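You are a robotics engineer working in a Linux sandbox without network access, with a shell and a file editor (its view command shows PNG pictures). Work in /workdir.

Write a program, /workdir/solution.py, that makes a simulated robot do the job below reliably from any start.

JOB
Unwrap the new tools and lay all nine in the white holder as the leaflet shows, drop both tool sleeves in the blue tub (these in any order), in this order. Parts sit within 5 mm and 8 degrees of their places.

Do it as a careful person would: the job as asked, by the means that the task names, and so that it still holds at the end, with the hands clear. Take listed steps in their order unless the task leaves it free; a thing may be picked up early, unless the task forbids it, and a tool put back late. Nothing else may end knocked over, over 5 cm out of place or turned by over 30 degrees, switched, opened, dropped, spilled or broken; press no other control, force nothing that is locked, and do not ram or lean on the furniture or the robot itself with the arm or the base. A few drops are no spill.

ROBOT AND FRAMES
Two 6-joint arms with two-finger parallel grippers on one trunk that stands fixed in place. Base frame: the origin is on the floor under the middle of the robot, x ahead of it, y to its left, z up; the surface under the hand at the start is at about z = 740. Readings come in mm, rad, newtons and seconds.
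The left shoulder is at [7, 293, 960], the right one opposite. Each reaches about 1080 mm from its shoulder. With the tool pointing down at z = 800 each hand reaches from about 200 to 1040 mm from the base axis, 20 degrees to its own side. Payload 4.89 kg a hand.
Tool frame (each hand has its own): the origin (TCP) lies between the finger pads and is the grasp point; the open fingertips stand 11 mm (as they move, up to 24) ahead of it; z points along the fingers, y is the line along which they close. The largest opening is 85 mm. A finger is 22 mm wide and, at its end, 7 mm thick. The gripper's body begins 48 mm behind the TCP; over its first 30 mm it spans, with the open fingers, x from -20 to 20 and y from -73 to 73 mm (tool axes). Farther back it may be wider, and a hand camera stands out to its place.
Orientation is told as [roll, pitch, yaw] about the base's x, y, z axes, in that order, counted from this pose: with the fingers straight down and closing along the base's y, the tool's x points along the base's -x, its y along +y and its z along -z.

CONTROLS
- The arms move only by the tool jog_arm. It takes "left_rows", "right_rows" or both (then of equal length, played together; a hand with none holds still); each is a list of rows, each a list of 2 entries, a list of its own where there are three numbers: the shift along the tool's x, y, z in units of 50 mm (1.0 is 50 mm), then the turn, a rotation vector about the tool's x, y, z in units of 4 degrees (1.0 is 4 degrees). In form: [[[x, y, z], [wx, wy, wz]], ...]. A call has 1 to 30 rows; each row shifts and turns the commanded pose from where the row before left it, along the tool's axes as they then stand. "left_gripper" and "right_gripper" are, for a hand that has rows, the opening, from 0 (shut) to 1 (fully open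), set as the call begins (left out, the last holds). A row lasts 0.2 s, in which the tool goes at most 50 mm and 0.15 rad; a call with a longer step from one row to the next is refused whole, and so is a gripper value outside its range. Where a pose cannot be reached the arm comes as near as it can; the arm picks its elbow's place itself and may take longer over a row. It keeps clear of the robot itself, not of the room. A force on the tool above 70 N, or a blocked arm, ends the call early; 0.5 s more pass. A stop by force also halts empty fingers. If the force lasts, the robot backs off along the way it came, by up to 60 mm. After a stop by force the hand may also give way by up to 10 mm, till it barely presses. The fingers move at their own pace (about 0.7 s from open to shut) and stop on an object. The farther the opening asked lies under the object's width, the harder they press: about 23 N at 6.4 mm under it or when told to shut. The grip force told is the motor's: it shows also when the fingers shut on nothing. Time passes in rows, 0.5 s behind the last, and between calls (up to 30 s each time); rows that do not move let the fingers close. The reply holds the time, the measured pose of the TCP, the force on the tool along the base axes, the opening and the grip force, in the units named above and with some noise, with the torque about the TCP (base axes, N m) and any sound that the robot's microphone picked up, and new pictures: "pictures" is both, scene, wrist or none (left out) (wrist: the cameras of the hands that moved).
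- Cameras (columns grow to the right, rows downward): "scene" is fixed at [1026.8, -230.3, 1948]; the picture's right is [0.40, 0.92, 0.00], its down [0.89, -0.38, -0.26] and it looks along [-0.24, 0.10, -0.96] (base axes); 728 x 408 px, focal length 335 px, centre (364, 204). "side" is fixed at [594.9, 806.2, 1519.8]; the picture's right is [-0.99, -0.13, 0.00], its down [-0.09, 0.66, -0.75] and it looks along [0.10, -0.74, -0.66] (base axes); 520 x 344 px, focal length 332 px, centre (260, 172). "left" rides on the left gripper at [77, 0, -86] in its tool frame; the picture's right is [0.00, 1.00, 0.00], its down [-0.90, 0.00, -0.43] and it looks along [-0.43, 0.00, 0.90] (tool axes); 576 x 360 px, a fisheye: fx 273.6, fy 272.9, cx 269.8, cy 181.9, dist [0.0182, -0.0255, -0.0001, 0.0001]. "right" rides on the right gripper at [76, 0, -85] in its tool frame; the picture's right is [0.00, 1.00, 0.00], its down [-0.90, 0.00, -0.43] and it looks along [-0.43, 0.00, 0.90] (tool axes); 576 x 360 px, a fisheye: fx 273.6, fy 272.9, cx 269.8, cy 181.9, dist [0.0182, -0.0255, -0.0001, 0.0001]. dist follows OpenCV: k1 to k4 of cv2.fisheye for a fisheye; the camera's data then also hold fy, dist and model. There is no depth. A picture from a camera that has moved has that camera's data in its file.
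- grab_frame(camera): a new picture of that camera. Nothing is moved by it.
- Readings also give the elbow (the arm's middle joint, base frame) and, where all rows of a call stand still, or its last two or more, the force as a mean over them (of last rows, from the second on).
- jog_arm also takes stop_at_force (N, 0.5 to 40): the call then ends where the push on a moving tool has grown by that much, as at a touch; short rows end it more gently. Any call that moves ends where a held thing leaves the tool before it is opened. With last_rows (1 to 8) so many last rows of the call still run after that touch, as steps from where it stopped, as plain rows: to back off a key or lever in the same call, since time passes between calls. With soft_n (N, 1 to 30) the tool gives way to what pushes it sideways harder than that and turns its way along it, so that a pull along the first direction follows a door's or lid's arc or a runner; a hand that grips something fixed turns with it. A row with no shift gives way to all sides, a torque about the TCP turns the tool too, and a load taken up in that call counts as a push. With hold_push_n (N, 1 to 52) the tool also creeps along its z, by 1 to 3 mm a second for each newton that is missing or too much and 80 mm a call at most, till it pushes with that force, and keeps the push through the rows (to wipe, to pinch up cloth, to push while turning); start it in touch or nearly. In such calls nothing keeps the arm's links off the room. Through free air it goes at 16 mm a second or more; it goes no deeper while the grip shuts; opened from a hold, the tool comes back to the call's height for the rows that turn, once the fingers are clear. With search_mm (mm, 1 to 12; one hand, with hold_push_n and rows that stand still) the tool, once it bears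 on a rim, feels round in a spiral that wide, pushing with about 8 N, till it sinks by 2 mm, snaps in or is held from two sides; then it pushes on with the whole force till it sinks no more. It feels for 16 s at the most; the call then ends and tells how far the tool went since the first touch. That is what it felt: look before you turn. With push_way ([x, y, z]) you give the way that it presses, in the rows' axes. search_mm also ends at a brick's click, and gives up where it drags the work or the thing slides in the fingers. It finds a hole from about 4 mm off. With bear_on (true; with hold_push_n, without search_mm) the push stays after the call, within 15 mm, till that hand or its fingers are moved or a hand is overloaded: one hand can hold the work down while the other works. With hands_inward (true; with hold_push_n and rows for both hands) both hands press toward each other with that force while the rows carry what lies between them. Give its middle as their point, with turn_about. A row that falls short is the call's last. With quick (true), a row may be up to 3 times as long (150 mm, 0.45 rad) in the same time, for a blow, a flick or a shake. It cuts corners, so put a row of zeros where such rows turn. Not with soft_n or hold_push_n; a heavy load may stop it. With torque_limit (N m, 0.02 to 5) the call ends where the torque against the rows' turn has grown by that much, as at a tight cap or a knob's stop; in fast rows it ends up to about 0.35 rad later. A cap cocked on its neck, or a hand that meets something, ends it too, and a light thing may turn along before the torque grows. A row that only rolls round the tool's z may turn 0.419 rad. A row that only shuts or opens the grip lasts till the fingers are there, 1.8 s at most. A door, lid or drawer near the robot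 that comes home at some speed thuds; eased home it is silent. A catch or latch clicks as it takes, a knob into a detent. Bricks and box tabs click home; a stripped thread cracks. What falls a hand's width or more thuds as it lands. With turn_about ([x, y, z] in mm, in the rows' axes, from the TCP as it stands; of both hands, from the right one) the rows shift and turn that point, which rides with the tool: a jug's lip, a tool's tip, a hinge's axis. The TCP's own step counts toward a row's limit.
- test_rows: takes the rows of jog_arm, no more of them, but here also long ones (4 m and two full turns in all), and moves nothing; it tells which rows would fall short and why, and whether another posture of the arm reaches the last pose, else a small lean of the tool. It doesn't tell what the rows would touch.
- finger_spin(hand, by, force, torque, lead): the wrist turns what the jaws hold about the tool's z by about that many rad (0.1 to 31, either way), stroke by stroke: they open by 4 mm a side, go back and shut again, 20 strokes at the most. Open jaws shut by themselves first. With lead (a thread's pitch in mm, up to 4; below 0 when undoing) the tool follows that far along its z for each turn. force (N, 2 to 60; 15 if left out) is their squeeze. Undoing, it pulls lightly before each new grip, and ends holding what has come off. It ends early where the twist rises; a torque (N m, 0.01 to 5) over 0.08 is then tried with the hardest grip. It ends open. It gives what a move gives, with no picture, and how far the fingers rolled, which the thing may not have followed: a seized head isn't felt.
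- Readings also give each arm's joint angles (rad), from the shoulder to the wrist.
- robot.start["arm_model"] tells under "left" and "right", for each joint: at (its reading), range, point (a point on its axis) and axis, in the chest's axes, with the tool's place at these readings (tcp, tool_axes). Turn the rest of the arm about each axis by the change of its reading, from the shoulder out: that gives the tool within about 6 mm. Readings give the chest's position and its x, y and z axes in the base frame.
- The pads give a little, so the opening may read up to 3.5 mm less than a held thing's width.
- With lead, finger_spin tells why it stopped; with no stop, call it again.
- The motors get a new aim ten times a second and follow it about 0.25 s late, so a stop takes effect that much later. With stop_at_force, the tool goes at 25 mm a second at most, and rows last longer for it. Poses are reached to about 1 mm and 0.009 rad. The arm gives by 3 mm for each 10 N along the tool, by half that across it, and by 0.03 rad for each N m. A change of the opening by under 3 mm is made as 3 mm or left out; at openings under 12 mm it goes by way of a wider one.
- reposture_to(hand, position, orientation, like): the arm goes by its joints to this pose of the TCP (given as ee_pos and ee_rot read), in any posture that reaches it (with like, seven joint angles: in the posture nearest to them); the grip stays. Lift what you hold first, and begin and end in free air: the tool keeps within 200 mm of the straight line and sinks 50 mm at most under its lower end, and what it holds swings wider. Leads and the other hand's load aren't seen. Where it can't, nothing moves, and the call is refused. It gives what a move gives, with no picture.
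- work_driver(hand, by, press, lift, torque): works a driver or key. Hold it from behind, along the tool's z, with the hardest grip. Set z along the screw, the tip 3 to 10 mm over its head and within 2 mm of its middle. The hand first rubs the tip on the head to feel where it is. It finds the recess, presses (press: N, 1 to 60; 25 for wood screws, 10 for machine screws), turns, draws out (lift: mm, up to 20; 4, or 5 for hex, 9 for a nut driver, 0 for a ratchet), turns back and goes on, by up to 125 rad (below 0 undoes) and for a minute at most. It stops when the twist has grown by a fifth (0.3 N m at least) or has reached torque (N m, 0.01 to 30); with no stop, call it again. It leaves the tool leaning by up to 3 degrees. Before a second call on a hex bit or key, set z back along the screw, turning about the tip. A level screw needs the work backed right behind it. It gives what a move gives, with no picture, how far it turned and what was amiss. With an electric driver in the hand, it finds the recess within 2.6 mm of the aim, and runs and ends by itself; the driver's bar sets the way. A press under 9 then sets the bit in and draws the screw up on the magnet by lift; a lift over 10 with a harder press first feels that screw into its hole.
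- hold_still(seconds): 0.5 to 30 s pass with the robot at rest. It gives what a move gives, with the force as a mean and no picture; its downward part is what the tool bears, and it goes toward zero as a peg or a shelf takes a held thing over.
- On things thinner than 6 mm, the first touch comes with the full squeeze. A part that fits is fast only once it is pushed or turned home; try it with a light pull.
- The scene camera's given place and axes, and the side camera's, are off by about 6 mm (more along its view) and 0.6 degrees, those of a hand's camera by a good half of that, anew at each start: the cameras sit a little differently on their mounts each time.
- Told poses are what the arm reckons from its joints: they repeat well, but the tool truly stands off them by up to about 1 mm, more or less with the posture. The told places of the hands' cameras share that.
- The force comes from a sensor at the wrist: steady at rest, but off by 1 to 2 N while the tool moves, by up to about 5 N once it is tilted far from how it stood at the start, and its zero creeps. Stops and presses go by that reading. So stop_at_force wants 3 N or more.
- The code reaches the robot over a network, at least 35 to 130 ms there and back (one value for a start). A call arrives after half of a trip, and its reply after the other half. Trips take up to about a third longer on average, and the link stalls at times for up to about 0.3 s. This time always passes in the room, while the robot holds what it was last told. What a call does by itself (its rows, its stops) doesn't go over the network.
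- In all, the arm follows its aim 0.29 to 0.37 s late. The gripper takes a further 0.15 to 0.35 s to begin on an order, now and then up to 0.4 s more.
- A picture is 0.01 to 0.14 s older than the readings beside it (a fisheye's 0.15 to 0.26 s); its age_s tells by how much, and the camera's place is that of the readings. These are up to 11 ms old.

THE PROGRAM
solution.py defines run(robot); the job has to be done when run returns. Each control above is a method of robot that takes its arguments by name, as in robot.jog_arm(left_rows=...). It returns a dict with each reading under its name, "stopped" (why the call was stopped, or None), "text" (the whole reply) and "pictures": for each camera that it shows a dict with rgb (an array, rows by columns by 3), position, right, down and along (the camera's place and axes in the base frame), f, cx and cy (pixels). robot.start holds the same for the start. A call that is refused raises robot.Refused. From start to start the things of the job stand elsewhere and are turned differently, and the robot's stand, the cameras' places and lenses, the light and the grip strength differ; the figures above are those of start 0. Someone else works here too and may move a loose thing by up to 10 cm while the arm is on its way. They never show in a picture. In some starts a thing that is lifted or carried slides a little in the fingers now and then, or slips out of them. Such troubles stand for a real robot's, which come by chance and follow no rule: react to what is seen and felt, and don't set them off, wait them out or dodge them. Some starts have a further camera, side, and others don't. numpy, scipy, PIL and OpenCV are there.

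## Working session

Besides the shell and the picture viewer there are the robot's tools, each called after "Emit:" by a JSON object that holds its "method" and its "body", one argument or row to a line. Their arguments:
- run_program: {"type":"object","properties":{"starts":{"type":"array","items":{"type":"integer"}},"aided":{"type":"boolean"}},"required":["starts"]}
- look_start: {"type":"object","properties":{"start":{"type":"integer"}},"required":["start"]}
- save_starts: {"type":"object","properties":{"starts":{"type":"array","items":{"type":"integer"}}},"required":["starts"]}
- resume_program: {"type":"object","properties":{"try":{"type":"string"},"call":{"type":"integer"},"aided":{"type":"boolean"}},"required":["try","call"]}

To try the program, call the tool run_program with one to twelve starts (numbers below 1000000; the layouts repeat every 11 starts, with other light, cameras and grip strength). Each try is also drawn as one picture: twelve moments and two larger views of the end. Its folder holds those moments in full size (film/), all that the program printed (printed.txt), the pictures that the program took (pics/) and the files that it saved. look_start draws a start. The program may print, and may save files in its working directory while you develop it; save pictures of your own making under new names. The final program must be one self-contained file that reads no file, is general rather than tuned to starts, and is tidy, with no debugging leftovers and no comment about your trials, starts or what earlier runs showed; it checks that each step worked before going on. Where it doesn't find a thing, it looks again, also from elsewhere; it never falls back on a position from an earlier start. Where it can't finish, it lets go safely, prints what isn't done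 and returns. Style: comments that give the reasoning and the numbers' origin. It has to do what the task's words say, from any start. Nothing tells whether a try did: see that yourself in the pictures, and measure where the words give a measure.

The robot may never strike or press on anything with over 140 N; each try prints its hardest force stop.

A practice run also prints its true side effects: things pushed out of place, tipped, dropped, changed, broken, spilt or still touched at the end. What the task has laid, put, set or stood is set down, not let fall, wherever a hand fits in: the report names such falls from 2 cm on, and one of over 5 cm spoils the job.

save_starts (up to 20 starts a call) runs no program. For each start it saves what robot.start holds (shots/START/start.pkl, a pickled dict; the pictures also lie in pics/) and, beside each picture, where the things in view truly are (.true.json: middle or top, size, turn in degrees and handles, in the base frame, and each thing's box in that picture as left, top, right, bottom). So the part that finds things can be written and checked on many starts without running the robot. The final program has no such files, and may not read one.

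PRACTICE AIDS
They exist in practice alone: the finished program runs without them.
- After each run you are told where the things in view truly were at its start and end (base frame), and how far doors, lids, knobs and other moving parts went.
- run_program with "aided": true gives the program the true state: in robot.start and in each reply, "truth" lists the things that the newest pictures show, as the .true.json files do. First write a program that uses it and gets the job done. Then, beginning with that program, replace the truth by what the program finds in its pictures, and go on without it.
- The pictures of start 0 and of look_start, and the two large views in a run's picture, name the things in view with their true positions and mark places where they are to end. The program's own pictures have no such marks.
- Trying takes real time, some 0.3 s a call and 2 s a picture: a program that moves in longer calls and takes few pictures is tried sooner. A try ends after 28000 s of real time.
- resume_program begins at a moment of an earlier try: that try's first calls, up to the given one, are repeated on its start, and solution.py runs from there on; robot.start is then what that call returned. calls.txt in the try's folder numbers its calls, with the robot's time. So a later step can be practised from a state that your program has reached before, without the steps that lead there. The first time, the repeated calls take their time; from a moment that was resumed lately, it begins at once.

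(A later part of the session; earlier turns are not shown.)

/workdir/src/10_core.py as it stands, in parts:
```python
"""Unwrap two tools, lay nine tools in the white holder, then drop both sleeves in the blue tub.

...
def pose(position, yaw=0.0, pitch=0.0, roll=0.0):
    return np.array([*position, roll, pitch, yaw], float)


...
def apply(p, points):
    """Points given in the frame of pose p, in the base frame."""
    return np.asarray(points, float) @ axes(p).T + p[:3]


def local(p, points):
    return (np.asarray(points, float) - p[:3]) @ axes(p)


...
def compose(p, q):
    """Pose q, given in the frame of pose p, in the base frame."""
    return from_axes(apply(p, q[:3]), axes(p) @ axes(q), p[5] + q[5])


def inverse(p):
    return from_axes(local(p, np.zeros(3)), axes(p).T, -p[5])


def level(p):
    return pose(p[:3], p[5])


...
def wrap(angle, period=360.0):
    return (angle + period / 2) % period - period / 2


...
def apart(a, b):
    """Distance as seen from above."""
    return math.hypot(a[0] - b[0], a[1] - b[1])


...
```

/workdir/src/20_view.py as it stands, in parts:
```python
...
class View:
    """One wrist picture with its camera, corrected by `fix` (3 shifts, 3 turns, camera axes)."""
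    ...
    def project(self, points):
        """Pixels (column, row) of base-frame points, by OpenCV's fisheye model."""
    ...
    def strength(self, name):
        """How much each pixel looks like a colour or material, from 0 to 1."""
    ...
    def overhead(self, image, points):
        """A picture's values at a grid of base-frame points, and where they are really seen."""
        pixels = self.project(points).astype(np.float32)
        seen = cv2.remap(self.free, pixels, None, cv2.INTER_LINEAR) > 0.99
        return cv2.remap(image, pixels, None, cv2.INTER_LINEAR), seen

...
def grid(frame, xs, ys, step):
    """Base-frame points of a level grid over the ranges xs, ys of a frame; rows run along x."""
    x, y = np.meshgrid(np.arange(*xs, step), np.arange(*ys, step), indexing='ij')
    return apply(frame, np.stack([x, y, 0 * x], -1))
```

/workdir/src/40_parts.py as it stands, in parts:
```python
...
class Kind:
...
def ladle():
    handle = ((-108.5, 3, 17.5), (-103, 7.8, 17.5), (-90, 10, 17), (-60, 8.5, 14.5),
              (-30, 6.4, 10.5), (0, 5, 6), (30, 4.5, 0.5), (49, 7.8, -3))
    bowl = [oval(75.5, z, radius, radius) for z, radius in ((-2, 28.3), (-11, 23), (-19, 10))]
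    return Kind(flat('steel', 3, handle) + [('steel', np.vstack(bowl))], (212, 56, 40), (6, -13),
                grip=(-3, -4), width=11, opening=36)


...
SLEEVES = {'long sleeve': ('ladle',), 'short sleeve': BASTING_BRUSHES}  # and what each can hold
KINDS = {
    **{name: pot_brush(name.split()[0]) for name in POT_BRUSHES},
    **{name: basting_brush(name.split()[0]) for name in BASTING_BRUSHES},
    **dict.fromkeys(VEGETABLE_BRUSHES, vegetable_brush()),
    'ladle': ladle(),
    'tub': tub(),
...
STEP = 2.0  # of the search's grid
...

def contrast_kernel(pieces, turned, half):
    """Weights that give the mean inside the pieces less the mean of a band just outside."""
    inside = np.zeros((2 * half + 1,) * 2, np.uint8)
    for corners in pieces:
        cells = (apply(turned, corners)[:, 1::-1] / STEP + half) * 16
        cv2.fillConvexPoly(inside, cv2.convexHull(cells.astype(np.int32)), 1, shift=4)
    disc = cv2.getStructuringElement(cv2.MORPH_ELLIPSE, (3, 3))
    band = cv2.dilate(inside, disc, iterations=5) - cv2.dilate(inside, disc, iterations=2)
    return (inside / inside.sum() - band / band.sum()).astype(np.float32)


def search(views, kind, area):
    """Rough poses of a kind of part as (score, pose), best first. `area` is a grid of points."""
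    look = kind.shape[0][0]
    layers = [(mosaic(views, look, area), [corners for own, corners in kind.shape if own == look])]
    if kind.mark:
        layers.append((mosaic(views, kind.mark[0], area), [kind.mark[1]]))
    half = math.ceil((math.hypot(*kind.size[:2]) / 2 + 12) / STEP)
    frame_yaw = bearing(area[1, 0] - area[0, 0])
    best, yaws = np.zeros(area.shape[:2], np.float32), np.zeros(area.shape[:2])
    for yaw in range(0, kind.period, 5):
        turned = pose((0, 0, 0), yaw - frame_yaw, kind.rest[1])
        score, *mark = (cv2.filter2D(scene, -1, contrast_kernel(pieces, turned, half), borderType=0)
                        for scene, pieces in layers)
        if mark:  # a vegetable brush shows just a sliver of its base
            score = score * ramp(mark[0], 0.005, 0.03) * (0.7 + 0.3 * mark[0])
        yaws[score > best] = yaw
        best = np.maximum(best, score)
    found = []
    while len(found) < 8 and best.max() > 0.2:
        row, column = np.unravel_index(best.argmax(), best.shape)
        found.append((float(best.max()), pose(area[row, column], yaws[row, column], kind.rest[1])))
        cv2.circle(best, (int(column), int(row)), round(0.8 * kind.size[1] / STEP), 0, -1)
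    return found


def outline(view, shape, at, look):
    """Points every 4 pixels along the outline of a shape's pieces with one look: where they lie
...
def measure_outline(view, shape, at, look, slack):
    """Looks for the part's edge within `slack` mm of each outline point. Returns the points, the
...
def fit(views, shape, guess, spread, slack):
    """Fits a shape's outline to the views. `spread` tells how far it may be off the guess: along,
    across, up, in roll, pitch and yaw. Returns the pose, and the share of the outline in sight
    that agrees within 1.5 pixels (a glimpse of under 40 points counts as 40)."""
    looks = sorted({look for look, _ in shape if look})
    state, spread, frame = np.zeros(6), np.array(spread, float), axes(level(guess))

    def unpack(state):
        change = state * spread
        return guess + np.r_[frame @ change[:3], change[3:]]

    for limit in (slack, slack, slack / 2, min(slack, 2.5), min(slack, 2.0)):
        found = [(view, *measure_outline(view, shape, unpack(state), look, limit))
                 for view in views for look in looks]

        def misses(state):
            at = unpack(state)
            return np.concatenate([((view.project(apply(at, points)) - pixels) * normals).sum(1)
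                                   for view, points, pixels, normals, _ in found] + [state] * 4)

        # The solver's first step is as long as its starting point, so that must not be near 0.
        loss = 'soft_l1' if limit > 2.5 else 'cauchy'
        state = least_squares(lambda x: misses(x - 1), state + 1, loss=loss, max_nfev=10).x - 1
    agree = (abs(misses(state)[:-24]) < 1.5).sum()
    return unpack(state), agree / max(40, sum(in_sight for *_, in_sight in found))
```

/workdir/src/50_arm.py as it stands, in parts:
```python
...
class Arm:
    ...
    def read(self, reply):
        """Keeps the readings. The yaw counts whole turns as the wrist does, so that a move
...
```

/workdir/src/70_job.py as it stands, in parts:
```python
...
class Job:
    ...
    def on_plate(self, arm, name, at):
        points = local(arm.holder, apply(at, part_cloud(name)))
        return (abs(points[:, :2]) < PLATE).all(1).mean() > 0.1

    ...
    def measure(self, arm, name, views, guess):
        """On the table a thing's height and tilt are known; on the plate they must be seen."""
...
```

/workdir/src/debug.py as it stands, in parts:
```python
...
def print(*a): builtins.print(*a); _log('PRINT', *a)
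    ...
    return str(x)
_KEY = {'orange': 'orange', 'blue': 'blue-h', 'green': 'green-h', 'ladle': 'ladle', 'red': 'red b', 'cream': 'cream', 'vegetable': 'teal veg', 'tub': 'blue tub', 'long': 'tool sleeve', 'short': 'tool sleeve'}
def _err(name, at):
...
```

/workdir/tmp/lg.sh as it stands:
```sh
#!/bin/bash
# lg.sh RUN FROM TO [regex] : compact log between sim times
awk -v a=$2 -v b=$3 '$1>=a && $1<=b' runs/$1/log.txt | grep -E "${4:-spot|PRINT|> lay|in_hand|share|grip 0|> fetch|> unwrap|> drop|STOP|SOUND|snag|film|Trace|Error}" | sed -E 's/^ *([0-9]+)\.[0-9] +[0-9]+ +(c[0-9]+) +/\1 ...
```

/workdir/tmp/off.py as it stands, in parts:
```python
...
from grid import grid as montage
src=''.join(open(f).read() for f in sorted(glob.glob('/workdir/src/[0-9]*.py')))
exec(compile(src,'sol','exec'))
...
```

```bash
cd /workdir && tmp/lg.sh 013_start0 680 815 ; echo; tmp/lg.sh 013_start0 958 1065 'spot|PRINT|> lay|in_hand|share|grip 0|feel'| head -42
```

```text
680 c445 > lay red 0
684 c448 spot red [786.5,-509.5,745.6,0,0,84.4] ERR [0.7,-1.4,-0.4,0,0.4]
693 c451 grip 0 -> 20.0
700 c454 share 0.90
700 c454 in_hand [18,0,-20.4,0,0,0] -> [18.6,-1.6,-20.1,0,2.7,0.1] ERR [1.2,-1.9,-0.1,3.4,-0.2]
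706 c458 > lay red 1
711 c464 spot red [736.7,-184.1,764.5,-1.6,2.3,0.2] ERR [3.7,-1.1,1.5,2.3,0.2]
720 c467 grip 0 -> 21.9
722 c470 share 0.93
722 c470 in_hand [18,0,-20.2,0,2.3,0] -> [14.8,-1,-20.1,0,2.4,0.1] ERR [0.7,-0.9,1.8,2.8,-0.3]
729 c474 > lay red 2
734 c480 spot red [734.8,-185,764.8,-2.8,2.4,-0.2] ERR [3.8,-1,1.8,2.4,-0.2]
734 c480 > lay cream 0
739 c483 spot cream [710.1,-440.8,745.7,0,0,88] ERR [1.2,-1.1,-0.3,0,-1]
748 c486 grip 0 -> 20.8
754 c489 share 0.94
754 c489 in_hand [18,0,-20.1,0,0,0] -> [16.4,-0.1,-19.6,0,3.9,2.2] ERR [-0.4,-0.4,-0.2,4,0.2]
760 c493 > lay cream 1
766 c499 spot cream [735.4,-245.7,765,-9.1,-0.4,-0.4] ERR [1.4,-1.7,2,-0.4,-0.4]
774 c502 grip 0 -> 20.0
777 c505 share 0.92
777 c505 in_hand [18,0,-19.6,0,-0.4,0] -> [17.4,-0.1,-19,0,2.2,1.1] ERR [-0.5,-0.3,2.6,2.8,0.9]
782 c510 share 0.92
782 c510 in_hand [17.4,-0.1,-19,0,2.2,1.1] -> [17.4,-0.7,-18.7,0,5.5,1.3] ERR [-1,-0.3,2.6,3.3,-0.2]
789 c514 > lay cream 2
794 c520 spot cream [734.3,-245.9,765.1,-9.4,-0.6,-0.6] ERR [1.3,-0.9,2.1,-0.6,-0.6]
803 c523 grip 0 -> 20.5
806 c526 share 0.95
806 c526 in_hand [18,0,-20,0,-0.6,0] -> [16.8,-1.2,-19.1,0,2.1,0.1] ERR [-0.2,-1.2,2.7,3.6,-0.4]
812 c530 > lay cream 3

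958 c631 > lay veg 1 0
962 c634 spot veg 1 [897,-473.7,751.6,0,0,62.1] ERR [-1.2,1.6,-0.4,0,-0.9]
968 c636 feel [897,-473.7,770.2,0,0,62.1] at [897.2,-473.6,770.2,0.2,0.1,62] left 0.24
971 c637 grip 0 -> 46.4
975 c640 share 0.67
975 c640 in_hand [0,0,-18.7,0,0,0] -> [-0.7,-0.4,-13.9,0,4.7,0.1] ERR [-1.1,1.1,4.3,4.8,-1.4]
979 c642 feel [794.2,-309.7,767.5,0,-4.7,-0.3] at [794.7,-309,780.4,0.3,-4.9,-0.2] left 12.88
982 c645 share 0.61
982 c645 in_hand [-0.7,-0.4,-13.9,0,4.7,0.1] -> [0.1,-1.3,-14.4,0,6.3,0.1] ERR [-0.9,1.3,3.8,1.5,-1.1]
985 c647 feel [793,-308.8,767.9,0,-6.3,-0.4] at [793.5,-308.7,780.4,0.1,-6.6,-0.2] left 12.47
987 c649 > lay veg 1 1
993 c655 spot veg 1 [795.5,-309.9,765,-1.6,5.9,1.5] ERR [-1.4,1.9,3,5.9,0.5]
1001 c657 feel [795.5,-309.9,783.6,0,0,1.5] at [795.1,-310.2,783.6,0.1,0.1,1.4] left 0.49
1003 c658 grip 0 -> 44.8
1006 c661 share 0.56
1006 c661 in_hand [0,0,-19.7,0,5.9,0] -> [-1.5,-0.1,-14.9,0,9.4,0] ERR [0.9,0.8,6.9,9.8,0]
1009 c663 feel [793.3,-310.1,768.6,0,-9.4,-0.3] at [793.4,-310.4,788.3,-0.1,-9.3,0] left 19.74
1011 c666 share 0.44
1011 c666 in_hand [-1.5,-0.1,-14.9,0,9.4,0] -> [-1.5,-0.3,-15.5,0,9.9,0.1] ERR [1.6,0.8,7.4,7.6,0]
1014 c668 feel [793,-309.9,769.1,0,-9.9,-0.3] at [792.9,-310.2,788.3,0.1,-10,-0.6] left 19.22
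1016 c671 share 0.59
1016 c671 in_hand [-1.5,-0.3,-15.5,0,9.9,0.1] -> [-0.8,-0.6,-15.9,0,9.6,0.1] ERR [1.1,0.9,6.5,6.6,-0.4]
1019 c673 feel [794.9,-309.6,769.4,0,-9.6,-0.4] at [795.1,-310,788.7,0.1,-9.6,-0.1] left 19.33
1021 c676 share 0.54
1021 c676 in_hand [-0.8,-0.6,-15.9,0,9.6,0.1] -> [-1.6,-2,-16.2,0,10,0.1] ERR [2.1,2,7.8,7.3,0]
1024 c678 feel [790.4,-308.2,769.8,0.1,-10,-0.4] at [790.6,-308.2,789.6,-0.1,-10.1,-0.5] left 19.80
1026 c681 share 0.48
1026 c681 in_hand [-1.6,-2,-16.2,0,10,0.1] -> [-2.3,-1.9,-15.7,0,11.7,0.1] ERR [2,1.9,7.7,8.7,-0.4]
1029 c683 feel [793.2,-305.8,769.5,0.1,-11.7,-0.4] at [793,-306.4,790.6,0.3,-11.8,-0.3] left 21.14
1031 c686 share 0.51
1031 c686 in_hand [-2.3,-1.9,-15.7,0,11.7,0.1] -> [-1.8,-1.8,-16.3,0,11.2,0.1] ERR [2.4,1.8,7.1,8.4,-0.1]
1034 c688 feel [792.8,-310.9,769.9,0,-11.2,-0.3] at [792.9,-311,789.9,0,-11.1,-0.2] left 19.97
1037 c690 > lay veg 1 2
1043 c696 spot veg 1 [796,-309.8,764.7,-4.7,4.5,1.5] ERR [-1.9,1.8,2.7,4.5,0.5]
1043 c696 > lay veg 2 0
1046 c699 spot veg 2 [944.3,-346.5,751.6,0,0,174.3] ERR [-3.4,1.2,-0.4,0,-0.7]
1052 c701 feel [944.3,-346.5,770.2,0,0,-5.7] at [944.6,-347.2,791.9,0.2,0,-5.8] left 21.70
1052 c701 PRINT Trying again: the fingers met something beside the veg 2
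1055 c703 > lay veg 2 1
1058 c706 spot veg 2 [944.1,-346.7,751.6,0,0,174.3] ERR [-3.2,1.4,-0.4,0,-0.7]
1064 c708 feel [944.1,-346.7,770.2,0,0,-5.7] at [944.5,-347.7,791.5,0.3,0,-5.8] left 21.32
1064 c708 PRINT Trying again: the fingers met something beside the veg 2
```

```bash
cd /workdir && cat > tmp/o.py <<'E'
import pickle, sys, glob, numpy as np, cv2
exec(''.join(open(f).read() for f in sorted(glob.glob('/workdir/src/[0-9]*.py'))), globals())
HOLDERS={0:(705,-63),1:(655,87),2:(705,87),3:(755,137),4:(605,87),5:(705,87),6:(755,-63),7:(755,137),8:(655,-13),9:(655,-13),10:(655,87)}
KEY = {'orange': 'orange', 'blue': 'blue-h', 'green': 'green-h', 'ladle': 'ladle', 'red': 'red b', 'cream': 'cream', 'vegetable': 'teal veg', 'tub': 'blue tub', 'long': 'tool sleeve', 'short': 'tool sleeve'}
_C={}
def load(run):
    if run not in _C:
        out=[]
        with open(f'/workdir/runs/{run}/data.pkl','rb') as f:
            while True:
                try: d=pickle.load(f)
                except (EOFError,pickle.UnpicklingError): break
                d['run']=run; out.append(d)
        _C[run]=out
    return _C[run]
def view(d):
    p=dict(d['pic']); p['rgb']=cv2.imdecode(p['rgb'],1)
    v=View(p,d['tool'],d['w'],d['fix'],d['white']); v.d=d; return v
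def trueH(d): return pose((*HOLDERS[int(d['run'].split('start')[1])%11],750))
def truths(d,name):
    "true poses, moved into the arm's reckoning"
    T=[pose(t['centre'],t.get('yaw',0),-t.get('tilt',0)) for t in d['truth'] if KEY[name.split()[0]] in t['name']]
    return [compose(d['H'],compose(inverse(trueH(d)),t)) for t in T]
def err(name,at,d):
    T=truths(d,name)
    if not T: return None
    t=min(T,key=lambda t:apart(t,at))
    return np.r_[local(level(t),at[:3]),at[3],at[4]-t[4],wrap(at[5]-t[5],KINDS[name].period)]
def r(x,n=1): return np.round(x,n).tolist()
def draw(v,shape=None,at=None,look=None,scale=2,crop=None,col=(255,0,255)):
    im=v.picture['rgb'] if look is None else np.repeat((np.clip(v.strength(look),0,1)*255).astype(np.uint8)[...,None],3,2)
    im=cv2.resize(im,None,fx=scale,fy=scale,interpolation=cv2.INTER_CUBIC)
    if shape is not None:
        P=[]
        for lk in {l for l,_ in shape}:
            try: pts,_=outline(v,shape,at,lk)
            except ValueError: continue
            px=(v.project(apply(at,pts))+0.5)*scale-0.5; P.append(px)
            for x,y in px: cv2.circle(im,(int(round(x)),int(round(y))),1,col if lk else (0,255,255),-1)
        if crop:
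            P=np.vstack(P); c=(P.min(0)+P.max(0))/2; w,h=crop
            x=int(np.clip(c[0]-w/2,0,im.shape[1]-w)); y=int(np.clip(c[1]-h/2,0,im.shape[0]-h)); im=im[y:y+h,x:x+w]
    im=np.ascontiguousarray(im); cv2.putText(im,f"{v.d['run'][2:]} v{v.d['n']}",(3,12),0,0.4,(255,255,0),1)
    return im
def sheet(ims,cols,name='a'):
    h=max(i.shape[0] for i in ims); w=max(i.shape[1] for i in ims)
    S=np.zeros((h*((len(ims)+cols-1)//cols),w*cols,3),np.uint8)
    for k,i in enumerate(ims): S[k//cols*h:k//cols*h+i.shape[0],k%cols*w:k%cols*w+i.shape[1]]=i
    cv2.imwrite(f'/workdir/tmp/{name}.png',S[...,::-1])
E
tmp/lg.sh 013_start3 90 200 | grep -v "spot veg" | head -30; tmp/lg.sh 013_start3 200 2000 'ladle|grip 0' | grep -v measure | head -14
```

```text
97 c65 spot long sleeve [661.9,-306.3,739.6,0,0.1,90.3] ERR [-1.3,1.1,-6.4,0.1,0]
97 c65 spot short sleeve [762.1,-274.3,741.7,0.1,-0.1,90] ERR [0.7,0.9,-3.3,-0.1,0]
97 c65 spot tub [1036.8,-12.6,781.2,0.1,0,79.8] ERR [3.9,-1.6,4.2,0,-0.2]
97 c65 spot ladle None 
97 c65 spot red [826.5,-247.6,746.5,-0.1,0,87.2] ERR [1.4,0.6,0.5,0,0.2]
97 c65 spot cream [902.4,-431.9,747.2,0,0,6.9] ERR [0.6,1,1.2,0,-1.1]
97 c65 > unwrap long sleeve 0
110 c68 spot long sleeve [662.8,-306.6,745,0,-0.1,89.7] ERR [-1.6,0.2,-1,-0.1,0]
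126 c76 grip 0 -> 1.5
132 c79 spot ladle [660.8,-318.1,743.9,0,-13.1,88.9] ERR [-6.1,0.1,-2.1,-0.1,-0.1]
140 c83 > unwrap short sleeve 0
145 c84 > lay orange 0
161 c94 spot orange [918.8,497.6,751.9,0,-4,85] ERR [1.7,-1.7,-2.1,0,0]
161 c94 spot blue [673.8,591.4,751.9,0,-4,87.9] ERR [0.5,-0.8,-2.1,0,-0.1]
161 c94 spot green [787.1,547.6,752,0,-3.9,83.6] ERR [1.7,-0.9,-2,0.1,-0.4]
167 c97 spot orange [917.5,497.1,751.9,0,-4,85.3] ERR [1.2,-0.4,-2.1,0,0.3]
176 c100 grip 0 -> 17.5
182 c103 share 0.94
182 c103 in_hand [0,0,-14.1,0,-4,0] -> [0.9,-0.5,-14.4,0,-3.8,0.6] ERR [2.5,-0.4,-2.3,1.3,-0.2]
188 c107 > lay orange 1
194 c113 spot orange [758.6,360.6,767.3,-0.4,0,0.2] ERR [2.6,-0.4,1.3,0,0.2]
194 c113 > lay blue 0
199 c116 spot blue [673.9,591.8,751.9,0,-4,88.2] ERR [0.8,-0.8,-2.1,0,0.2]
208 c119 grip 0 -> 17.5
242 c138 grip 0 -> 17.5
261 c151 > lay ladle 0
266 c152 > inspect right ladle
270 c155 spot ladle [661.9,-312.3,745,0,-13,89.5] ERR [-0.2,-0.9,-1,0,0.5]
270 c155 > pick right ladle [661.9,-312.3,745,0,-13,89.5] grip[661.9,-315.2,765.5,0,0,89.5]
279 c158 grip 0 -> 16.0
279 c158 PRINT Trying again: the fingers closed to 16 mm at the ladle
283 c161 > lay ladle 1
283 c161 > inspect right ladle
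286 c164 spot ladle [662.5,-312.2,745,0,-13,89.7] ERR [-0.2,-0.5,-1,0,-0.3]
286 c164 > pick right ladle [662.5,-312.2,745,0,-13,89.7] grip[662.5,-315.2,765.4,0,0,89.7]
294 c167 grip 0 -> 16.0
294 c167 PRINT Trying again: the fingers closed to 16 mm at the ladle
```

```bash
cd /workdir && tmp/lg.sh 013_start9 90 420 'spot (c|s|l|t)|PRINT|> lay c|grip 0|> unwrap|STOP|SOUND|snag|find_|view' | head -50
```

```text
90 c59 view v18 right [853.7,-534.4,979.8,0.2,-0.1,89.3]
93 c62 view v19 right [854.4,-343.2,979.8,0.1,0,89.8]
96 c65 view v20 right [846.8,-134.2,978.3,-0.4,0.1,89.7]
96 c65 spot long sleeve [563.5,-457,740.3,5.3,0,90.4] ERR [-2,-0.5,-5.7,0,0]
96 c65 spot short sleeve [665.6,-429.1,745.3,0,-0.1,90] ERR [-2.1,-0.6,-0.7,-0.1,0]
96 c65 spot tub [1009.1,-186.8,784.7,2.9,-1.1,51.8] ERR [-4,0.5,7.7,-1.1,0.8]
96 c65 spot ladle [645.1,-236.2,753.2,-39.5,-5.4,5.7] 
96 c65 spot cream None 
96 c65 > unwrap long sleeve 0
96 c65 > unwrap short sleeve 0
110 c68 view v21 right [664.6,-428.1,866.4,0,-0.1,89.7]
110 c68 spot short sleeve [666.5,-428,745.5,0,0,89.8] ERR [-1,-1.5,-0.5,0,0]
113 c71 view v22 right [666.5,-314.2,854.4,0.1,0.1,89.7]
113 c71 < snag_side -1
113 c71 < find_corner [690.8,-338,743.5,0,0,89.8]
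113 c71 > free_snag right [690.8,-338,743.5,0,0,89.8] -1
121 c75 grip 0 -> 1.2
130 c82 view v23 right [666,-427.7,865,-0.1,-0.1,89.7]
130 c82 spot short sleeve [675.8,-423.3,745.4,0,5.3,92.8] ERR [1.7,-0.9,-1.6,5.3,0]
133 c85 view v24 right [677.7,-457,858.6,0.1,5,92.8]
133 c85 < find_tip [680.5,-507,751.1,0,0,92.8]
145 c90 grip 0 -> 1.6
150 c93 view v25 left [676.9,-202.4,948.3,-0.4,-24.8,-89.7]
150 c93 spot cream None 
156 c94 PRINT Trying again: nothing came out of the short sleeve
164 c99 > unwrap short sleeve 1
174 c103 view v26 right [594.4,-392.1,929,0,-0.1,0]
177 c106 view v27 right [775.2,-393.4,929,0,0,-0.5]
182 c109 view v28 right [803.9,-463.6,929,0,0.2,89.6]
184 c112 view v29 right [806.2,-273.4,929.4,0,0.2,89.6]
188 c115 view v30 right [797.6,-64.9,930.2,0,-0.2,89.5]
193 c118 view v31 right [666.9,-72.8,928.9,0,-0.2,-0.4]
199 c121 view v32 right [604.4,-700.6,929.2,-0.2,0.2,-0.4]
199 c121 spot cream None 
206 c124 view v33 right [675.6,-423.1,866.4,-0.2,0,93]
206 c124 spot short sleeve None 
212 c127 view v34 right [645.3,-462.6,979.3,0.2,0.1,-0.3]
215 c130 view v35 right [823.9,-464.5,979,-0.2,-0.1,-0.7]
219 c133 view v36 right [853.9,-533.1,979.8,0,-0.1,89.6]
223 c136 view v37 right [854.8,-345.9,978.8,0,-0.1,89.6]
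226 c139 view v38 right [845.3,-132.9,979.5,0,0,89.7]
226 c139 spot short sleeve [980.6,38.3,745.4,0,0,174.1] ERR [-243.5,-542,-9.6,0,0]
231 c142 view v39 right [937.5,23,856.4,-11.4,18.9,167.7]
231 c142 spot short sleeve None 
240 c145 view v40 right [594.9,-390.2,930,-0.3,-0.1,-0.4]
243 c148 view v41 right [774.7,-393.5,928.9,0.2,0,-0.4]
247 c151 view v42 right [804.6,-463.7,929.2,0.4,-0.1,89.4]
250 c154 view v43 right [805.9,-273.1,929.6,-0.1,-0.2,89.4]
253 c157 view v44 right [796,-63.7,928.3,-0.1,0.2,89.8]
258 c160 view v45 right [667.9,-72.7,929.1,-0.1,-0.2,-0.4]
```

```bash
cd /workdir && cat > tmp/t1.py <<'E'
exec(open('/workdir/tmp/o.py').read())
D=load('013_start9')
sheet([draw(view(D[i]),scale=1) for i in (22,23,24,25,26,33)],3)
for i in (21,23,25,33):
    print(i,[(t['name'][:12],t['centre'],t.get('yaw'),t.get('tilt')) for t in D[i]['truth'] if 'sleeve' in t['name'] or 'cream' in t['name']])
E
python3 tmp/t1.py
```

```text
21 [('cream bastin', [667.0, -422.0, 746.0], 84.0, 0), ('tool sleeve', [563.0, -455.0, 746.0], None, None), ('tool sleeve', [665.0, -427.0, 746.0], None, None)]
23 [('cream bastin', [675.0, -429.0, 746.0], 94.0, 0), ('tool sleeve', [563.0, -455.0, 746.0], None, None), ('tool sleeve', [675.0, -425.0, 747.0], None, None)]
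25 [('cream bastin', [687.0, -579.0, 770.0], 91.0, 21), ('tool sleeve', [563.0, -455.0, 746.0], None, None), ('tool sleeve', [689.0, -599.0, 779.0], None, None)]
33 [('cream bastin', [692.0, -511.0, 746.0], -74.0, 180), ('tool sleeve', [563.0, -455.0, 746.0], None, None), ('tool sleeve', [683.0, -476.0, 755.0], None, None)]
```

View /workdir/tmp/a.png

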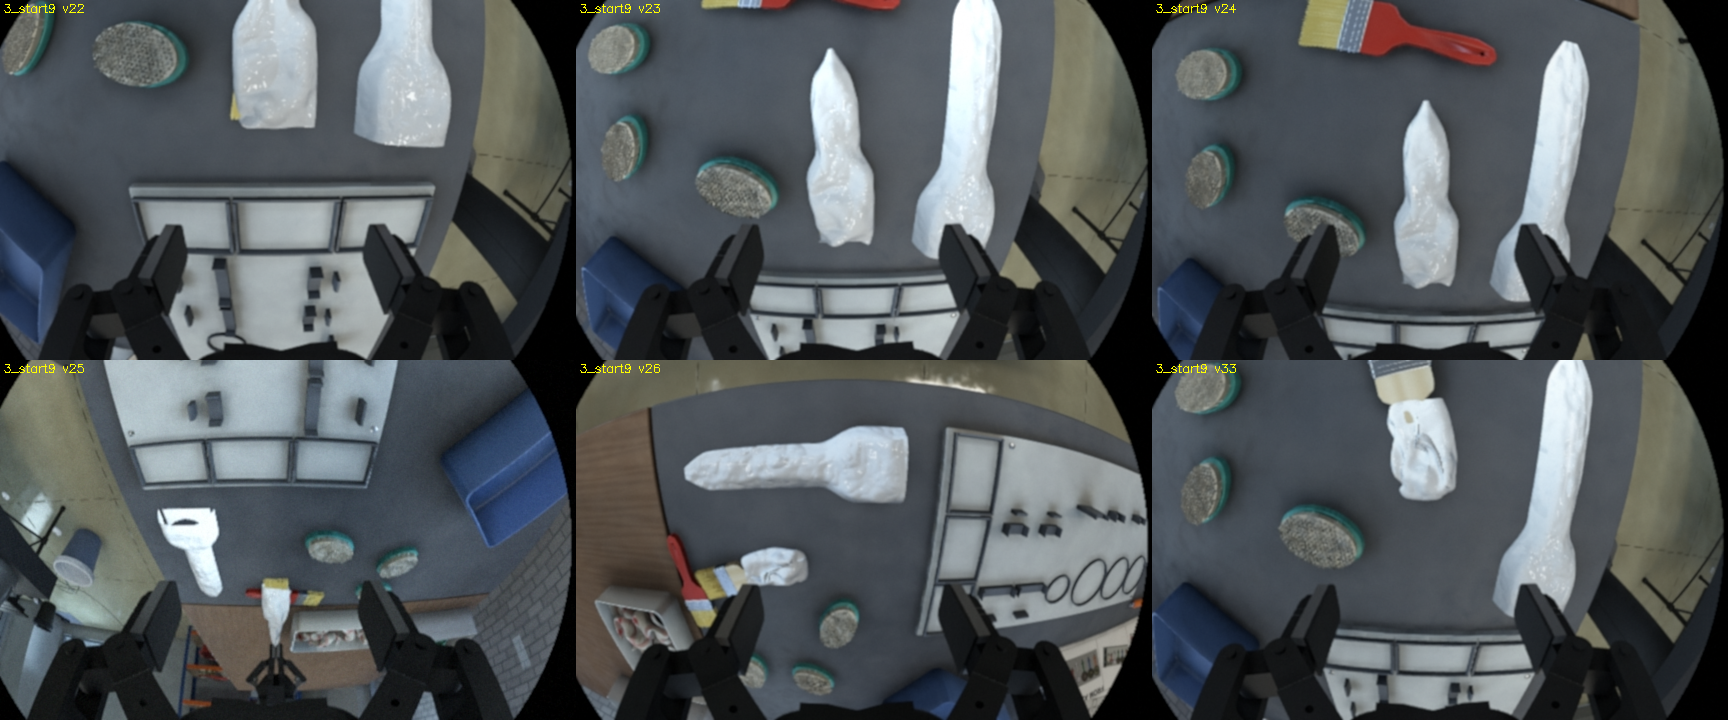

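```bash
cd /workdir && cat > tmp/t1.py <<'E'
exec(open('/workdir/tmp/o.py').read())
D=load('013_start0'); E=load('013_start3')
ims=[draw(view(D[i]),scale=1) for i in (17,19,20)]+[draw(view(D[i]),look='tub',scale=1) for i in (17,19,20)]
sheet(ims,3)
for run in ('013_start0','013_start3','013_start9'):
  for d in load(run)[16:21]:
    v=view(d); T=truths(d,'tub')
    if not T: continue
    area=grid(T[0],(-120,120),(-55,55),4.0); rgb,seen=v.overhead(v.rgb,area)
    if seen.sum()<200: continue
    c=rgb[seen]; g=c.mean(1); n=c/(g+8)[:,None]; a=0.866*(n[:,0]-n[:,1]); b=(n[:,0]+n[:,1])/2-n[:,2]
    print(run,d['n'],r(d['white'],2),'grey',r(np.percentile(g,[10,50,90]),0),'hue',r(np.percentile(np.degrees(np.arctan2(b,a)),[10,50,90]),0),'sat',r(np.percentile(np.hypot(a,b),[10,50,90]),2))
E
python3 tmp/t1.py; grep -h -i "ladle" runs/008_start*/log.txt | grep -i -E "width|w=|grip" | head -8 | cut -c1-200
```

```text
013_start0 17 [1.02, 1.02, 0.97] grey [51.0, 72.0, 92.0] hue [-110.0, -108.0, -106.0] sat [0.5, 0.56, 0.66]
013_start0 18 [1.02, 1.02, 0.97] grey [66.0, 72.0, 81.0] hue [-110.0, -109.0, -107.0] sat [0.51, 0.56, 0.6]
013_start0 19 [1.02, 1.02, 0.97] grey [55.0, 70.0, 88.0] hue [-110.0, -109.0, -107.0] sat [0.52, 0.59, 0.65]
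013_start0 20 [1.02, 1.02, 0.97] grey [54.0, 92.0, 113.0] hue [-109.0, -108.0, -106.0] sat [0.42, 0.48, 0.56]
013_start3 17 [0.98, 1.01, 1.01] grey [37.0, 64.0, 88.0] hue [-110.0, -109.0, -108.0] sat [0.45, 0.61, 0.72]
013_start3 18 [0.98, 1.01, 1.01] grey [56.0, 72.0, 89.0] hue [-110.0, -109.0, -108.0] sat [0.45, 0.62, 0.7]
013_start3 19 [0.98, 1.01, 1.01] grey [38.0, 73.0, 89.0] hue [-110.0, -109.0, -108.0] sat [0.52, 0.6, 0.7]
013_start3 20 [0.98, 1.01, 1.01] grey [48.0, 78.0, 114.0] hue [-109.0, -107.0, -106.0] sat [0.49, 0.56, 0.73]
013_start9 17 [0.97, 1.01, 1.02] grey [43.0, 69.0, 82.0] hue [-110.0, -109.0, -108.0] sat [0.58, 0.62, 0.68]
013_start9 18 [0.97, 1.01, 1.02] grey [47.0, 70.0, 86.0] hue [-110.0, -108.0, -108.0] sat [0.57, 0.61, 0.66]
013_start9 19 [0.97, 1.01, 1.02] grey [48.0, 71.0, 83.0] hue [-110.0, -109.0, -108.0] sat [0.48, 0.53, 0.6]
013_start9 20 [0.97, 1.01, 1.02] grey [54.0, 86.0, 105.0] hue [-109.0, -108.0, -107.0] sat [0.52, 0.57, 0.64]
grip ladle right t 72.1 p [615.4, -480.9, 765.9] r [-0.005, 0.004, 1.588] F [0.0, 0.0, 0.3] M [0.0, -0.02, 0.01] w 15.9 g 22.4
grip ladle right t 67.9 p [568.8, -330.0, 766.0] r [-0.007, 0.0, 1.604] F [0.3, -0.1, 0.1] M [0.01, 0.01, 0.02] w 15.9 g 21.9
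grip ladle right t 54.2 p [661.5, -302.5, 766.2] r [-0.005, -0.005, 1.585] F [0.1, 0.2, 0.3] M [-0.07, 0.01, 0.01] w 16.0 g 43.3
grip ladle right t 72.3 p [663.3, -509.4, 765.7] r [-0.003, 0.005, 1.601] F [-0.1, -0.5, 0.0] M [0.08, 0.0, 0.01] w 16.0 g 25.7
grip ladle right t 69.1 p [660.0, -277.9, 765.8] r [0.0, -0.002, 1.574] F [0.3, 1.0, 0.7] M [-0.2, 0.05, 0.0] w 15.8 g 42.1
grip ladle right t 69.8 p [564.5, -428.1, 765.6] r [-0.002, -0.002, 1.557] F [-0.2, 0.3, 0.7] M [-0.04, -0.01, 0.02] w 16.1 g 39.1
```

View /workdir/tmp/a.png

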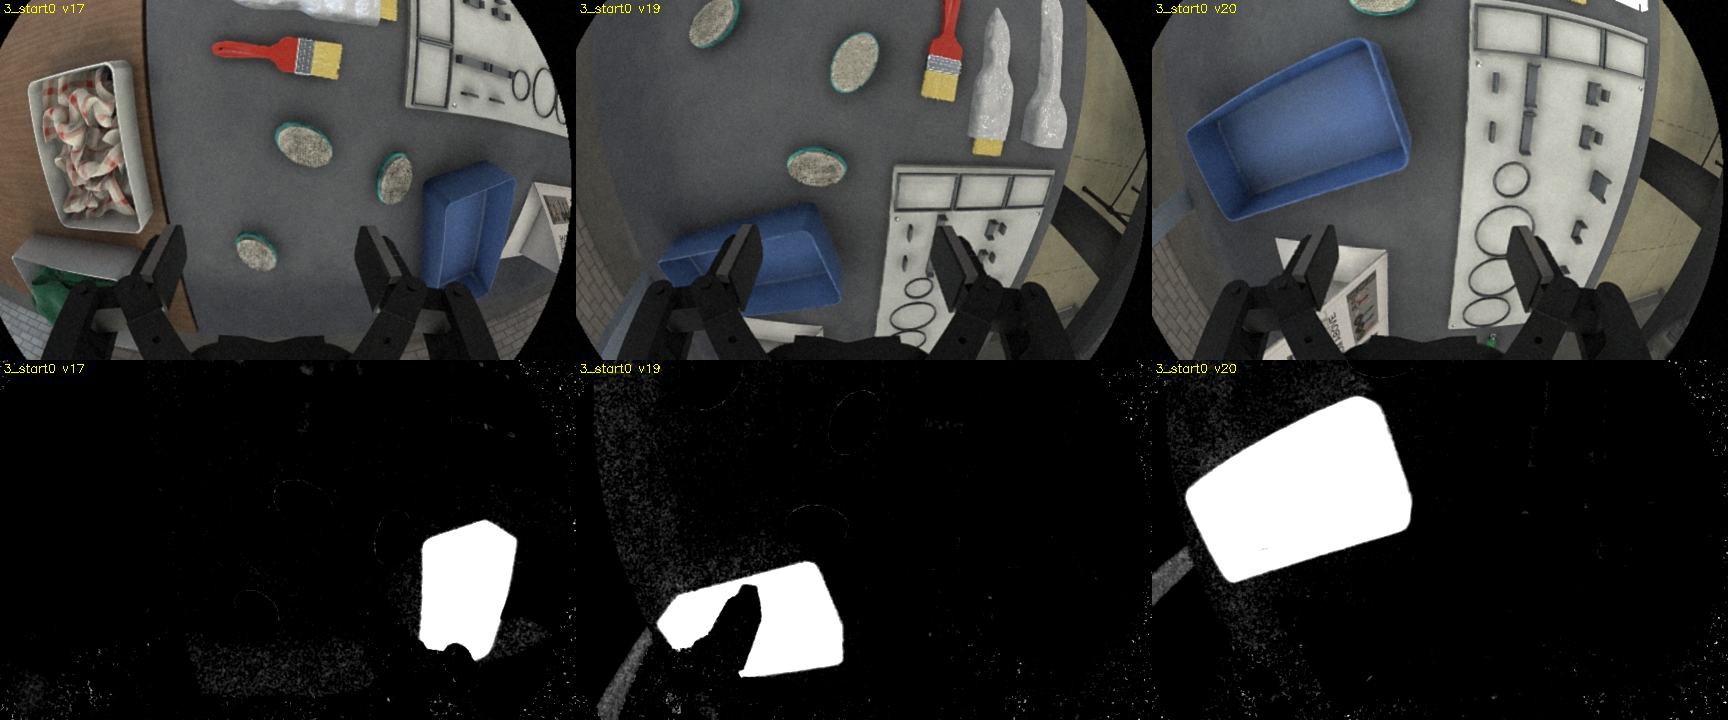

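```bash
cd /workdir && for s in 0 3 9; do echo == $s; grep -E "STOPPED|SOUND" runs/013_start$s/log.txt | cut -c1-200 | head -5; grep PRINT runs/013_start$s/log.txt | sed -E 's/.*PRINT //' | sort | uniq -c | sort -rn | head -8; done; tmp/lg.sh 013_start3 0 3000 '> fetch|veg.*PRINT|PRINT.*veg' | head -8; tmp/lg.sh 013_start3 0 5000 '> drop|film|spot tub|let_go|spot (long|short)' | tail -18
```

```text
== 0
     16 Trying again: the fingers met something beside the vegetable brush 2
     12 Trying again: the tub is not to be found
      9 Trying again: the ladle is not to be found
      7 Trying again: the fingers met something beside the ladle
      2 Trying again: the fingers closed to 0 mm at the ladle
      1 Not done: laying the ladle, laying the cream basting brush, dropping the long sleeve in the tub, dropping the short sleeve in the tub
== 3
     18 Trying again: the fingers closed to 16 mm at the ladle
      1 Trying again: the fingers met something beside the vegetable brush 3
      1 Not done: laying the ladle
== 9
     18 Trying again: the cream basting brush is not to be found
      8 Trying again: the ladle is not to be found
      8 Trying again: the fingers met something beside the ladle
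      6 Trying again: the fingers closed to 16 mm on the sleeve
      5 Trying again: the short sleeve is not to be found
      2 Trying again: the fingers met something beside the red basting brush
      2 Trying again: the fingers closed to 0 mm at the ladle
      1 Trying again: nothing came out of the short sleeve
417 c239 > fetch right red [826.5,-246.9,745.1,0,0,87.2] ..
581 c348 > fetch right veg 1 [931.2,-196.9,751,0,0,5.2] ..
986 c673 > fetch right veg 2 [1024.3,-261.1,751,0,0,98.4] ..
1216 c854 > fetch right veg 3 [1058.5,-386.6,751,0,0,49.1] ..
1223 c856 PRINT Trying again: the fingers met something beside the veg 3
1229 c861 > fetch right veg 3 [1058.1,-386.5,751,0,0,49] ..
2367 c1782 > drop_in_tub long sleeve 0
2372 c1785 spot tub [1034.1,-14.5,782.7,0,0,79.3] ERR [6.2,-3.9,5.7,0,-0.7]
2372 c1785 film 0 0
2378 c1788 spot long sleeve [635.7,-749.4,745,0,-0.1,93.1] ERR [-2.3,1.4,-6,-0.1,0]
2405 c1798 spot tub [1037.6,-6.5,776.5,0,-0.1,79.6] ERR [-2.2,-1.8,-0.5,-0.1,-0.4]
2405 c1798 > let_go_in_tub right [1037.6,-6.5,776.5]
2414 c1802 > drop_in_tub long sleeve 1
2417 c1805 spot tub [1034.3,-14,782.2,0,0,79.5] ERR [5.7,-3.8,5.2,0,-0.5]
2417 c1805 film 1051 0
2417 c1805 > drop_in_tub short sleeve 0
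2420 c1808 spot tub [1034.5,-13.6,782.4,0,0,79.3] ERR [5.3,-3.6,5.4,0,-0.7]
2420 c1808 film 1095 0
2424 c1811 spot short sleeve [762.6,-275.6,745.1,0,0,89.7] ERR [-0.6,0.4,0.1,0,0]
2440 c1820 spot tub [1036.9,-11.8,779.8,0,-0.2,79.6] ERR [3.1,-1.6,2.8,-0.2,-0.4]
2440 c1820 > let_go_in_tub right [1036.9,-11.8,779.8]
2449 c1824 > drop_in_tub short sleeve 1
2452 c1827 spot tub [1034.7,-13.5,781.9,0,0,79.4] ERR [5.1,-3.4,4.9,0,-0.6]
2452 c1827 film 1425 0
```

```bash
cd /workdir && python3 - <<'E'
import re
p='src/40_parts.py'; s=open(p).read()
old=s[s.index("    for limit in (slack, slack, slack / 2"):]
new='''    for limit in (slack, slack, slack / 2, min(slack, 2.5), min(slack, 2.0)):
        found = [(view, *measure_outline(view, shape, unpack(state), look, limit))
                 for view in views for look in looks]

        def misses(state):
            at = unpack(state)
            return np.concatenate([((view.project(apply(at, points)) - pixels) * normals).sum(1)
                                   for view, points, pixels, normals, _ in found])

        def costs(shifted):
            """Stray edges count for little. The rest err together with the shape and the light,
            so however many there are, they weigh as much as 30 separate ones."""
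            pixels = misses(shifted - 1) / (limit / 2)
            soft = np.sign(pixels) * np.sqrt(np.log1p(pixels ** 2) * 30 / max(30, len(pixels)))
            return np.r_[soft * limit / 2, shifted - 1]

        # The solver's first step is as long as its starting point, so that must not be near 0.
        state = least_squares(costs, state + 1, max_nfev=10).x - 1
    agree = (abs(misses(state)) < 1.5).sum()
    return unpack(state), agree / max(40, sum(in_sight for *_, in_sight in found))
'''
s=s.replace(old,new)
s=s.replace("grip=(-3, -4), width=11, opening=36","grip=(0, -4), width=16, opening=36")
s=s.replace('''def contrast_kernel(pieces, turned, half):
    """Weights that give the mean inside the pieces less the mean of a band just outside."""''','''def contrast_kernel(pieces, turned, half, rim):
    """Weights that give the mean inside the pieces less the mean of a band, `rim` cells wide,
    round them."""''')
s=s.replace("cv2.dilate(inside, disc, iterations=5)","cv2.dilate(inside, disc, iterations=2 + rim)")
s=s.replace("    half = math.ceil((math.hypot(*kind.size[:2]) / 2 + 12) / STEP)\n","""    rim = 25 if kind.size[2] > 60 else 3  # seen from the side, a high thing covers more table
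    half = math.ceil(math.hypot(*kind.size[:2]) / 2 / STEP) + rim + 3
""")
s=s.replace("""        score, *mark = (cv2.filter2D(scene, -1, contrast_kernel(pieces, turned, half), borderType=0)
                        for scene, pieces in layers)""","""        score, *mark = (cv2.filter2D(scene, -1, contrast_kernel(pieces, turned, half, rim),
                                     borderType=cv2.BORDER_CONSTANT) for scene, pieces in layers)""")
open(p,'w').write(s)
E
cat > tmp/ev.py <<'E'
exec(open('/workdir/tmp/o.py').read())
import collections
rng=np.random.default_rng(0)
class A:
    def __init__(s,d): s.holder=d['H']; s.table=d['H'][2]-10
J=Job.__new__(Job); J.seen={}
def cases(runs,maxper=3):
    "(name, mode, records, truth)"
    for run in runs:
        D=load(run); cnt=collections.Counter()
        for i,d in enumerate(D):
            if not d['stack'] or not d['truth']: continue
            top=d['stack'][-1]; name=d['subject']
            if top not in ('inspect','in_hand') or name not in KINDS: continue
            tips=apply(d['tool'],(0,0,-20 if top=='in_hand' else -130))
            best=None
            for nm in ([name,'tub'] if top=='inspect' else [name]):
                for t in truths(d,nm):
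                    if best is None or apart(t,tips)<apart(best[1],tips): best=(nm,t)
            if best is None or apart(best[1],tips)>60: continue
            name,t=best
            if name in SLEEVES: t[5]=d['tool'][5]
            mode='hand' if top=='in_hand' else 'plate' if J.on_plate(A(d),name,t) else 'table'
            recs=[d]
            if mode=='plate':
                if i+1<len(D) and D[i+1]['stack']==d['stack'] and 60<apart(D[i+1]['tool'],d['tool'])<90 and D[i+1]['subject']==d['subject']: recs.append(D[i+1])
                else: continue
            cnt[name,mode]+=1
            if cnt[name,mode]<=maxper: yield name,mode,recs,t
def short(n): return n.split()[0] if 'pot' not in n else 'pot'
def evaluate(runs,only=None,verbose=False,maxper=3):
    R=collections.defaultdict(list); keep=[]
    for name,mode,recs,t in cases(runs,maxper):
        if only and not any(o in name+mode for o in only): continue
        vs=[view(d) for d in recs]; k=KINDS[name]
        if mode=='hand':
            g=compose(level(t),pose((rng.uniform(-4,4),0,0),0,t[4])); at,sh=J.fit_held(k,vs[0],g)
        else:
            g=t+np.r_[rng.uniform(-4,4,2),0,0,0,rng.uniform(-3,3)]; at,sh=J.measure(A(recs[0]),name,vs,g)
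        e=err(name,at,recs[0]); R[short(name),mode].append(np.r_[e,sh]); keep.append((name,mode,vs,t,at,e,sh))
        if verbose: print(recs[0]['run'],recs[0]['n'],name,mode,r(e),r(sh,2))
    for k in sorted(R):
        a=np.array(R[k]); print(f'{k[0]:9s} {k[1]:5s} n{len(a):3d} mean',r(a[:,:6].mean(0)),'sd',r(a[:,:6].std(0)),'maxxy',r(np.hypot(a[:,0],a[:,1]).max()),'share',r(a[:,6].min(),2),r(a[:,6].mean(),2))
    return keep
if not hasattr(Job,'fit_held'): Job.fit_held=lambda s,k,v,g: fit([v],k.shaded or k.shape,g,(8,0.3,1.0,0.3,1,0.3),9)
if __name__=='__main__' and len(sys.argv)>1: evaluate([r_.split('/')[-1] for p in sys.argv[1].split(',') for r_ in sorted(glob.glob(f'/workdir/runs/{p}_start*'))],sys.argv[2:] or None)
E
time python3 tmp/ev.py 013
```

```text
cream     hand  n  6 mean [-1.3, 0.3, 1.6, -0.0, 0.5, -0.2] sd [0.3, 0.2, 0.5, 0.0, 0.9, 0.2] maxxy 1.9 share 0.64 0.76
cream     plate n  6 mean [0.8, 0.5, 1.6, -1.7, 1.6, -0.1] sd [0.6, 0.4, 0.6, 1.8, 3.6, 0.3] maxxy 1.7 share 0.75 0.79
cream     table n  2 mean [3.3, -0.3, 0.1, 0.0, -0.0, 0.0] sd [0.8, 1.4, 0.0, 0.0, 0.0, 0.6] maxxy 4.2 share 0.69 0.77
ladle     table n  3 mean [-0.8, -3.0, 0.0, 0.0, -0.0, 0.3] sd [0.1, 0.2, 0.0, 0.0, 0.0, 0.4] maxxy 3.4 share 0.61 0.65
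long      table n  5 mean [2.6, 1.0, -1.8, 0.0, -0.0, 90.8] sd [0.3, 5.2, 1.8, 0.0, 0.0, 0.9] maxxy 11.5 share 0.3 0.6
pot       hand  n  9 mean [0.9, -0.1, -0.4, -0.0, -0.1, -0.0] sd [1.7, 0.3, 0.4, 0.0, 0.4, 0.3] maxxy 3.9 share 0.79 0.92
pot       plate n 18 mean [1.8, -0.1, 2.1, -0.3, -0.0, -0.0] sd [0.4, 0.4, 0.5, 0.1, 0.2, 0.2] maxxy 2.5 share 0.89 0.93
pot       table n  9 mean [1.7, -0.2, 0.1, -0.0, 0.0, -0.0] sd [0.5, 0.5, 0.0, 0.0, 0.0, 0.2] maxxy 2.7 share 0.92 0.96
red       hand  n  7 mean [0.2, -0.0, 1.2, -0.0, 0.4, 0.0] sd [0.2, 0.4, 0.4, 0.0, 0.6, 0.3] maxxy 0.7 share 0.83 0.88
red       plate n  9 mean [2.4, 0.4, 1.5, 0.6, 1.9, 0.2] sd [0.3, 0.2, 0.4, 1.3, 0.2, 0.2] maxxy 3.1 share 0.7 0.75
red       table n  6 mean [3.2, -1.1, 0.1, 0.0, -0.0, -0.1] sd [0.8, 0.4, 0.0, 0.0, 0.0, 0.6] maxxy 4.4 share 0.58 0.65
short     table n  5 mean [1.8, -3.3, -1.8, -0.0, 0.0, 95.3] sd [0.5, 4.6, 3.7, 0.0, 0.1, 8.7] maxxy 12.6 share 0.24 0.7
tub       table n  6 mean [0.3, 0.0, 0.7, -0.1, 0.1, 0.0] sd [2.7, 2.3, 0.0, 0.1, 0.1, 0.3] maxxy 4.4 share 0.47 0.57
vegetable hand  n 27 mean [-1.2, -0.0, 1.8, 0.0, 0.2, -0.0] sd [1.0, 0.3, 0.6, 0.0, 0.5, 0.1] maxxy 2.1 share 0.28 0.49
vegetable plate n 25 mean [-0.6, 0.0, 3.5, 1.3, -4.1, 0.3] sd [0.5, 0.5, 0.5, 1.1, 3.8, 0.3] maxxy 1.4 share 0.79 0.85
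vegetable table n 16 mean [-2.2, -0.4, -0.0, -0.0, -0.0, 0.2] sd [2.9, 0.9, 0.0, 0.0, 0.0, 1.7] maxxy 6.6 share 0.73 0.94
real	0m13.062s
user	0m10.958s
sys	0m2.273s
```

```bash
cd /workdir && cat > tmp/t1.py <<'E'
exec(open('/workdir/tmp/ev.py').read().split("if __name__")[0])
ims=[];seen=set()
for name,mode,recs,t in cases(['013_start3','013_start0']):
    key=(short(name),mode)
    if key in seen or short(name) in('long','short','tub','cream') or key==('pot','hand'): continue
    seen.add(key); v=view(recs[0]); k=KINDS[name]
    ims.append(draw(v,k.shape,t,scale=3,crop=(330,720) if short(name)!='vegetable' else (330,420))); print(key,r(t))
sheet(ims[:5],5,'a'); sheet(ims[5:],4,'b')
E
python3 tmp/t1.py
```

```text
('pot', 'table') [917.1, 495.9, 751.9, -0.0, -4.0, 85.2]
('pot', 'plate') [756.6, 360.3, 763.9, 0.0, 0.0, 0.2]
('ladle', 'table') [658.6, -311.2, 745.0, -0.0, -13.0, 88.7]
('red', 'table') [825.0, -249.2, 745.0, 0.0, 0.0, 86.7]
('red', 'hand') [781.6, 17.1, 788.0, -0.0, -1.0, -1.3]
('red', 'plate') [782.6, 16.1, 762.0, 0.0, 0.0, -1.3]
('vegetable', 'table') [928.3, -197.8, 751.0, 0.0, 0.0, -174.3]
('vegetable', 'hand') [840.9, -109.3, 792.0, 0.0, 0.0, -180.3]
('vegetable', 'plate') [841.9, -109.3, 761.0, 0.0, 0.0, 179.7]
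```

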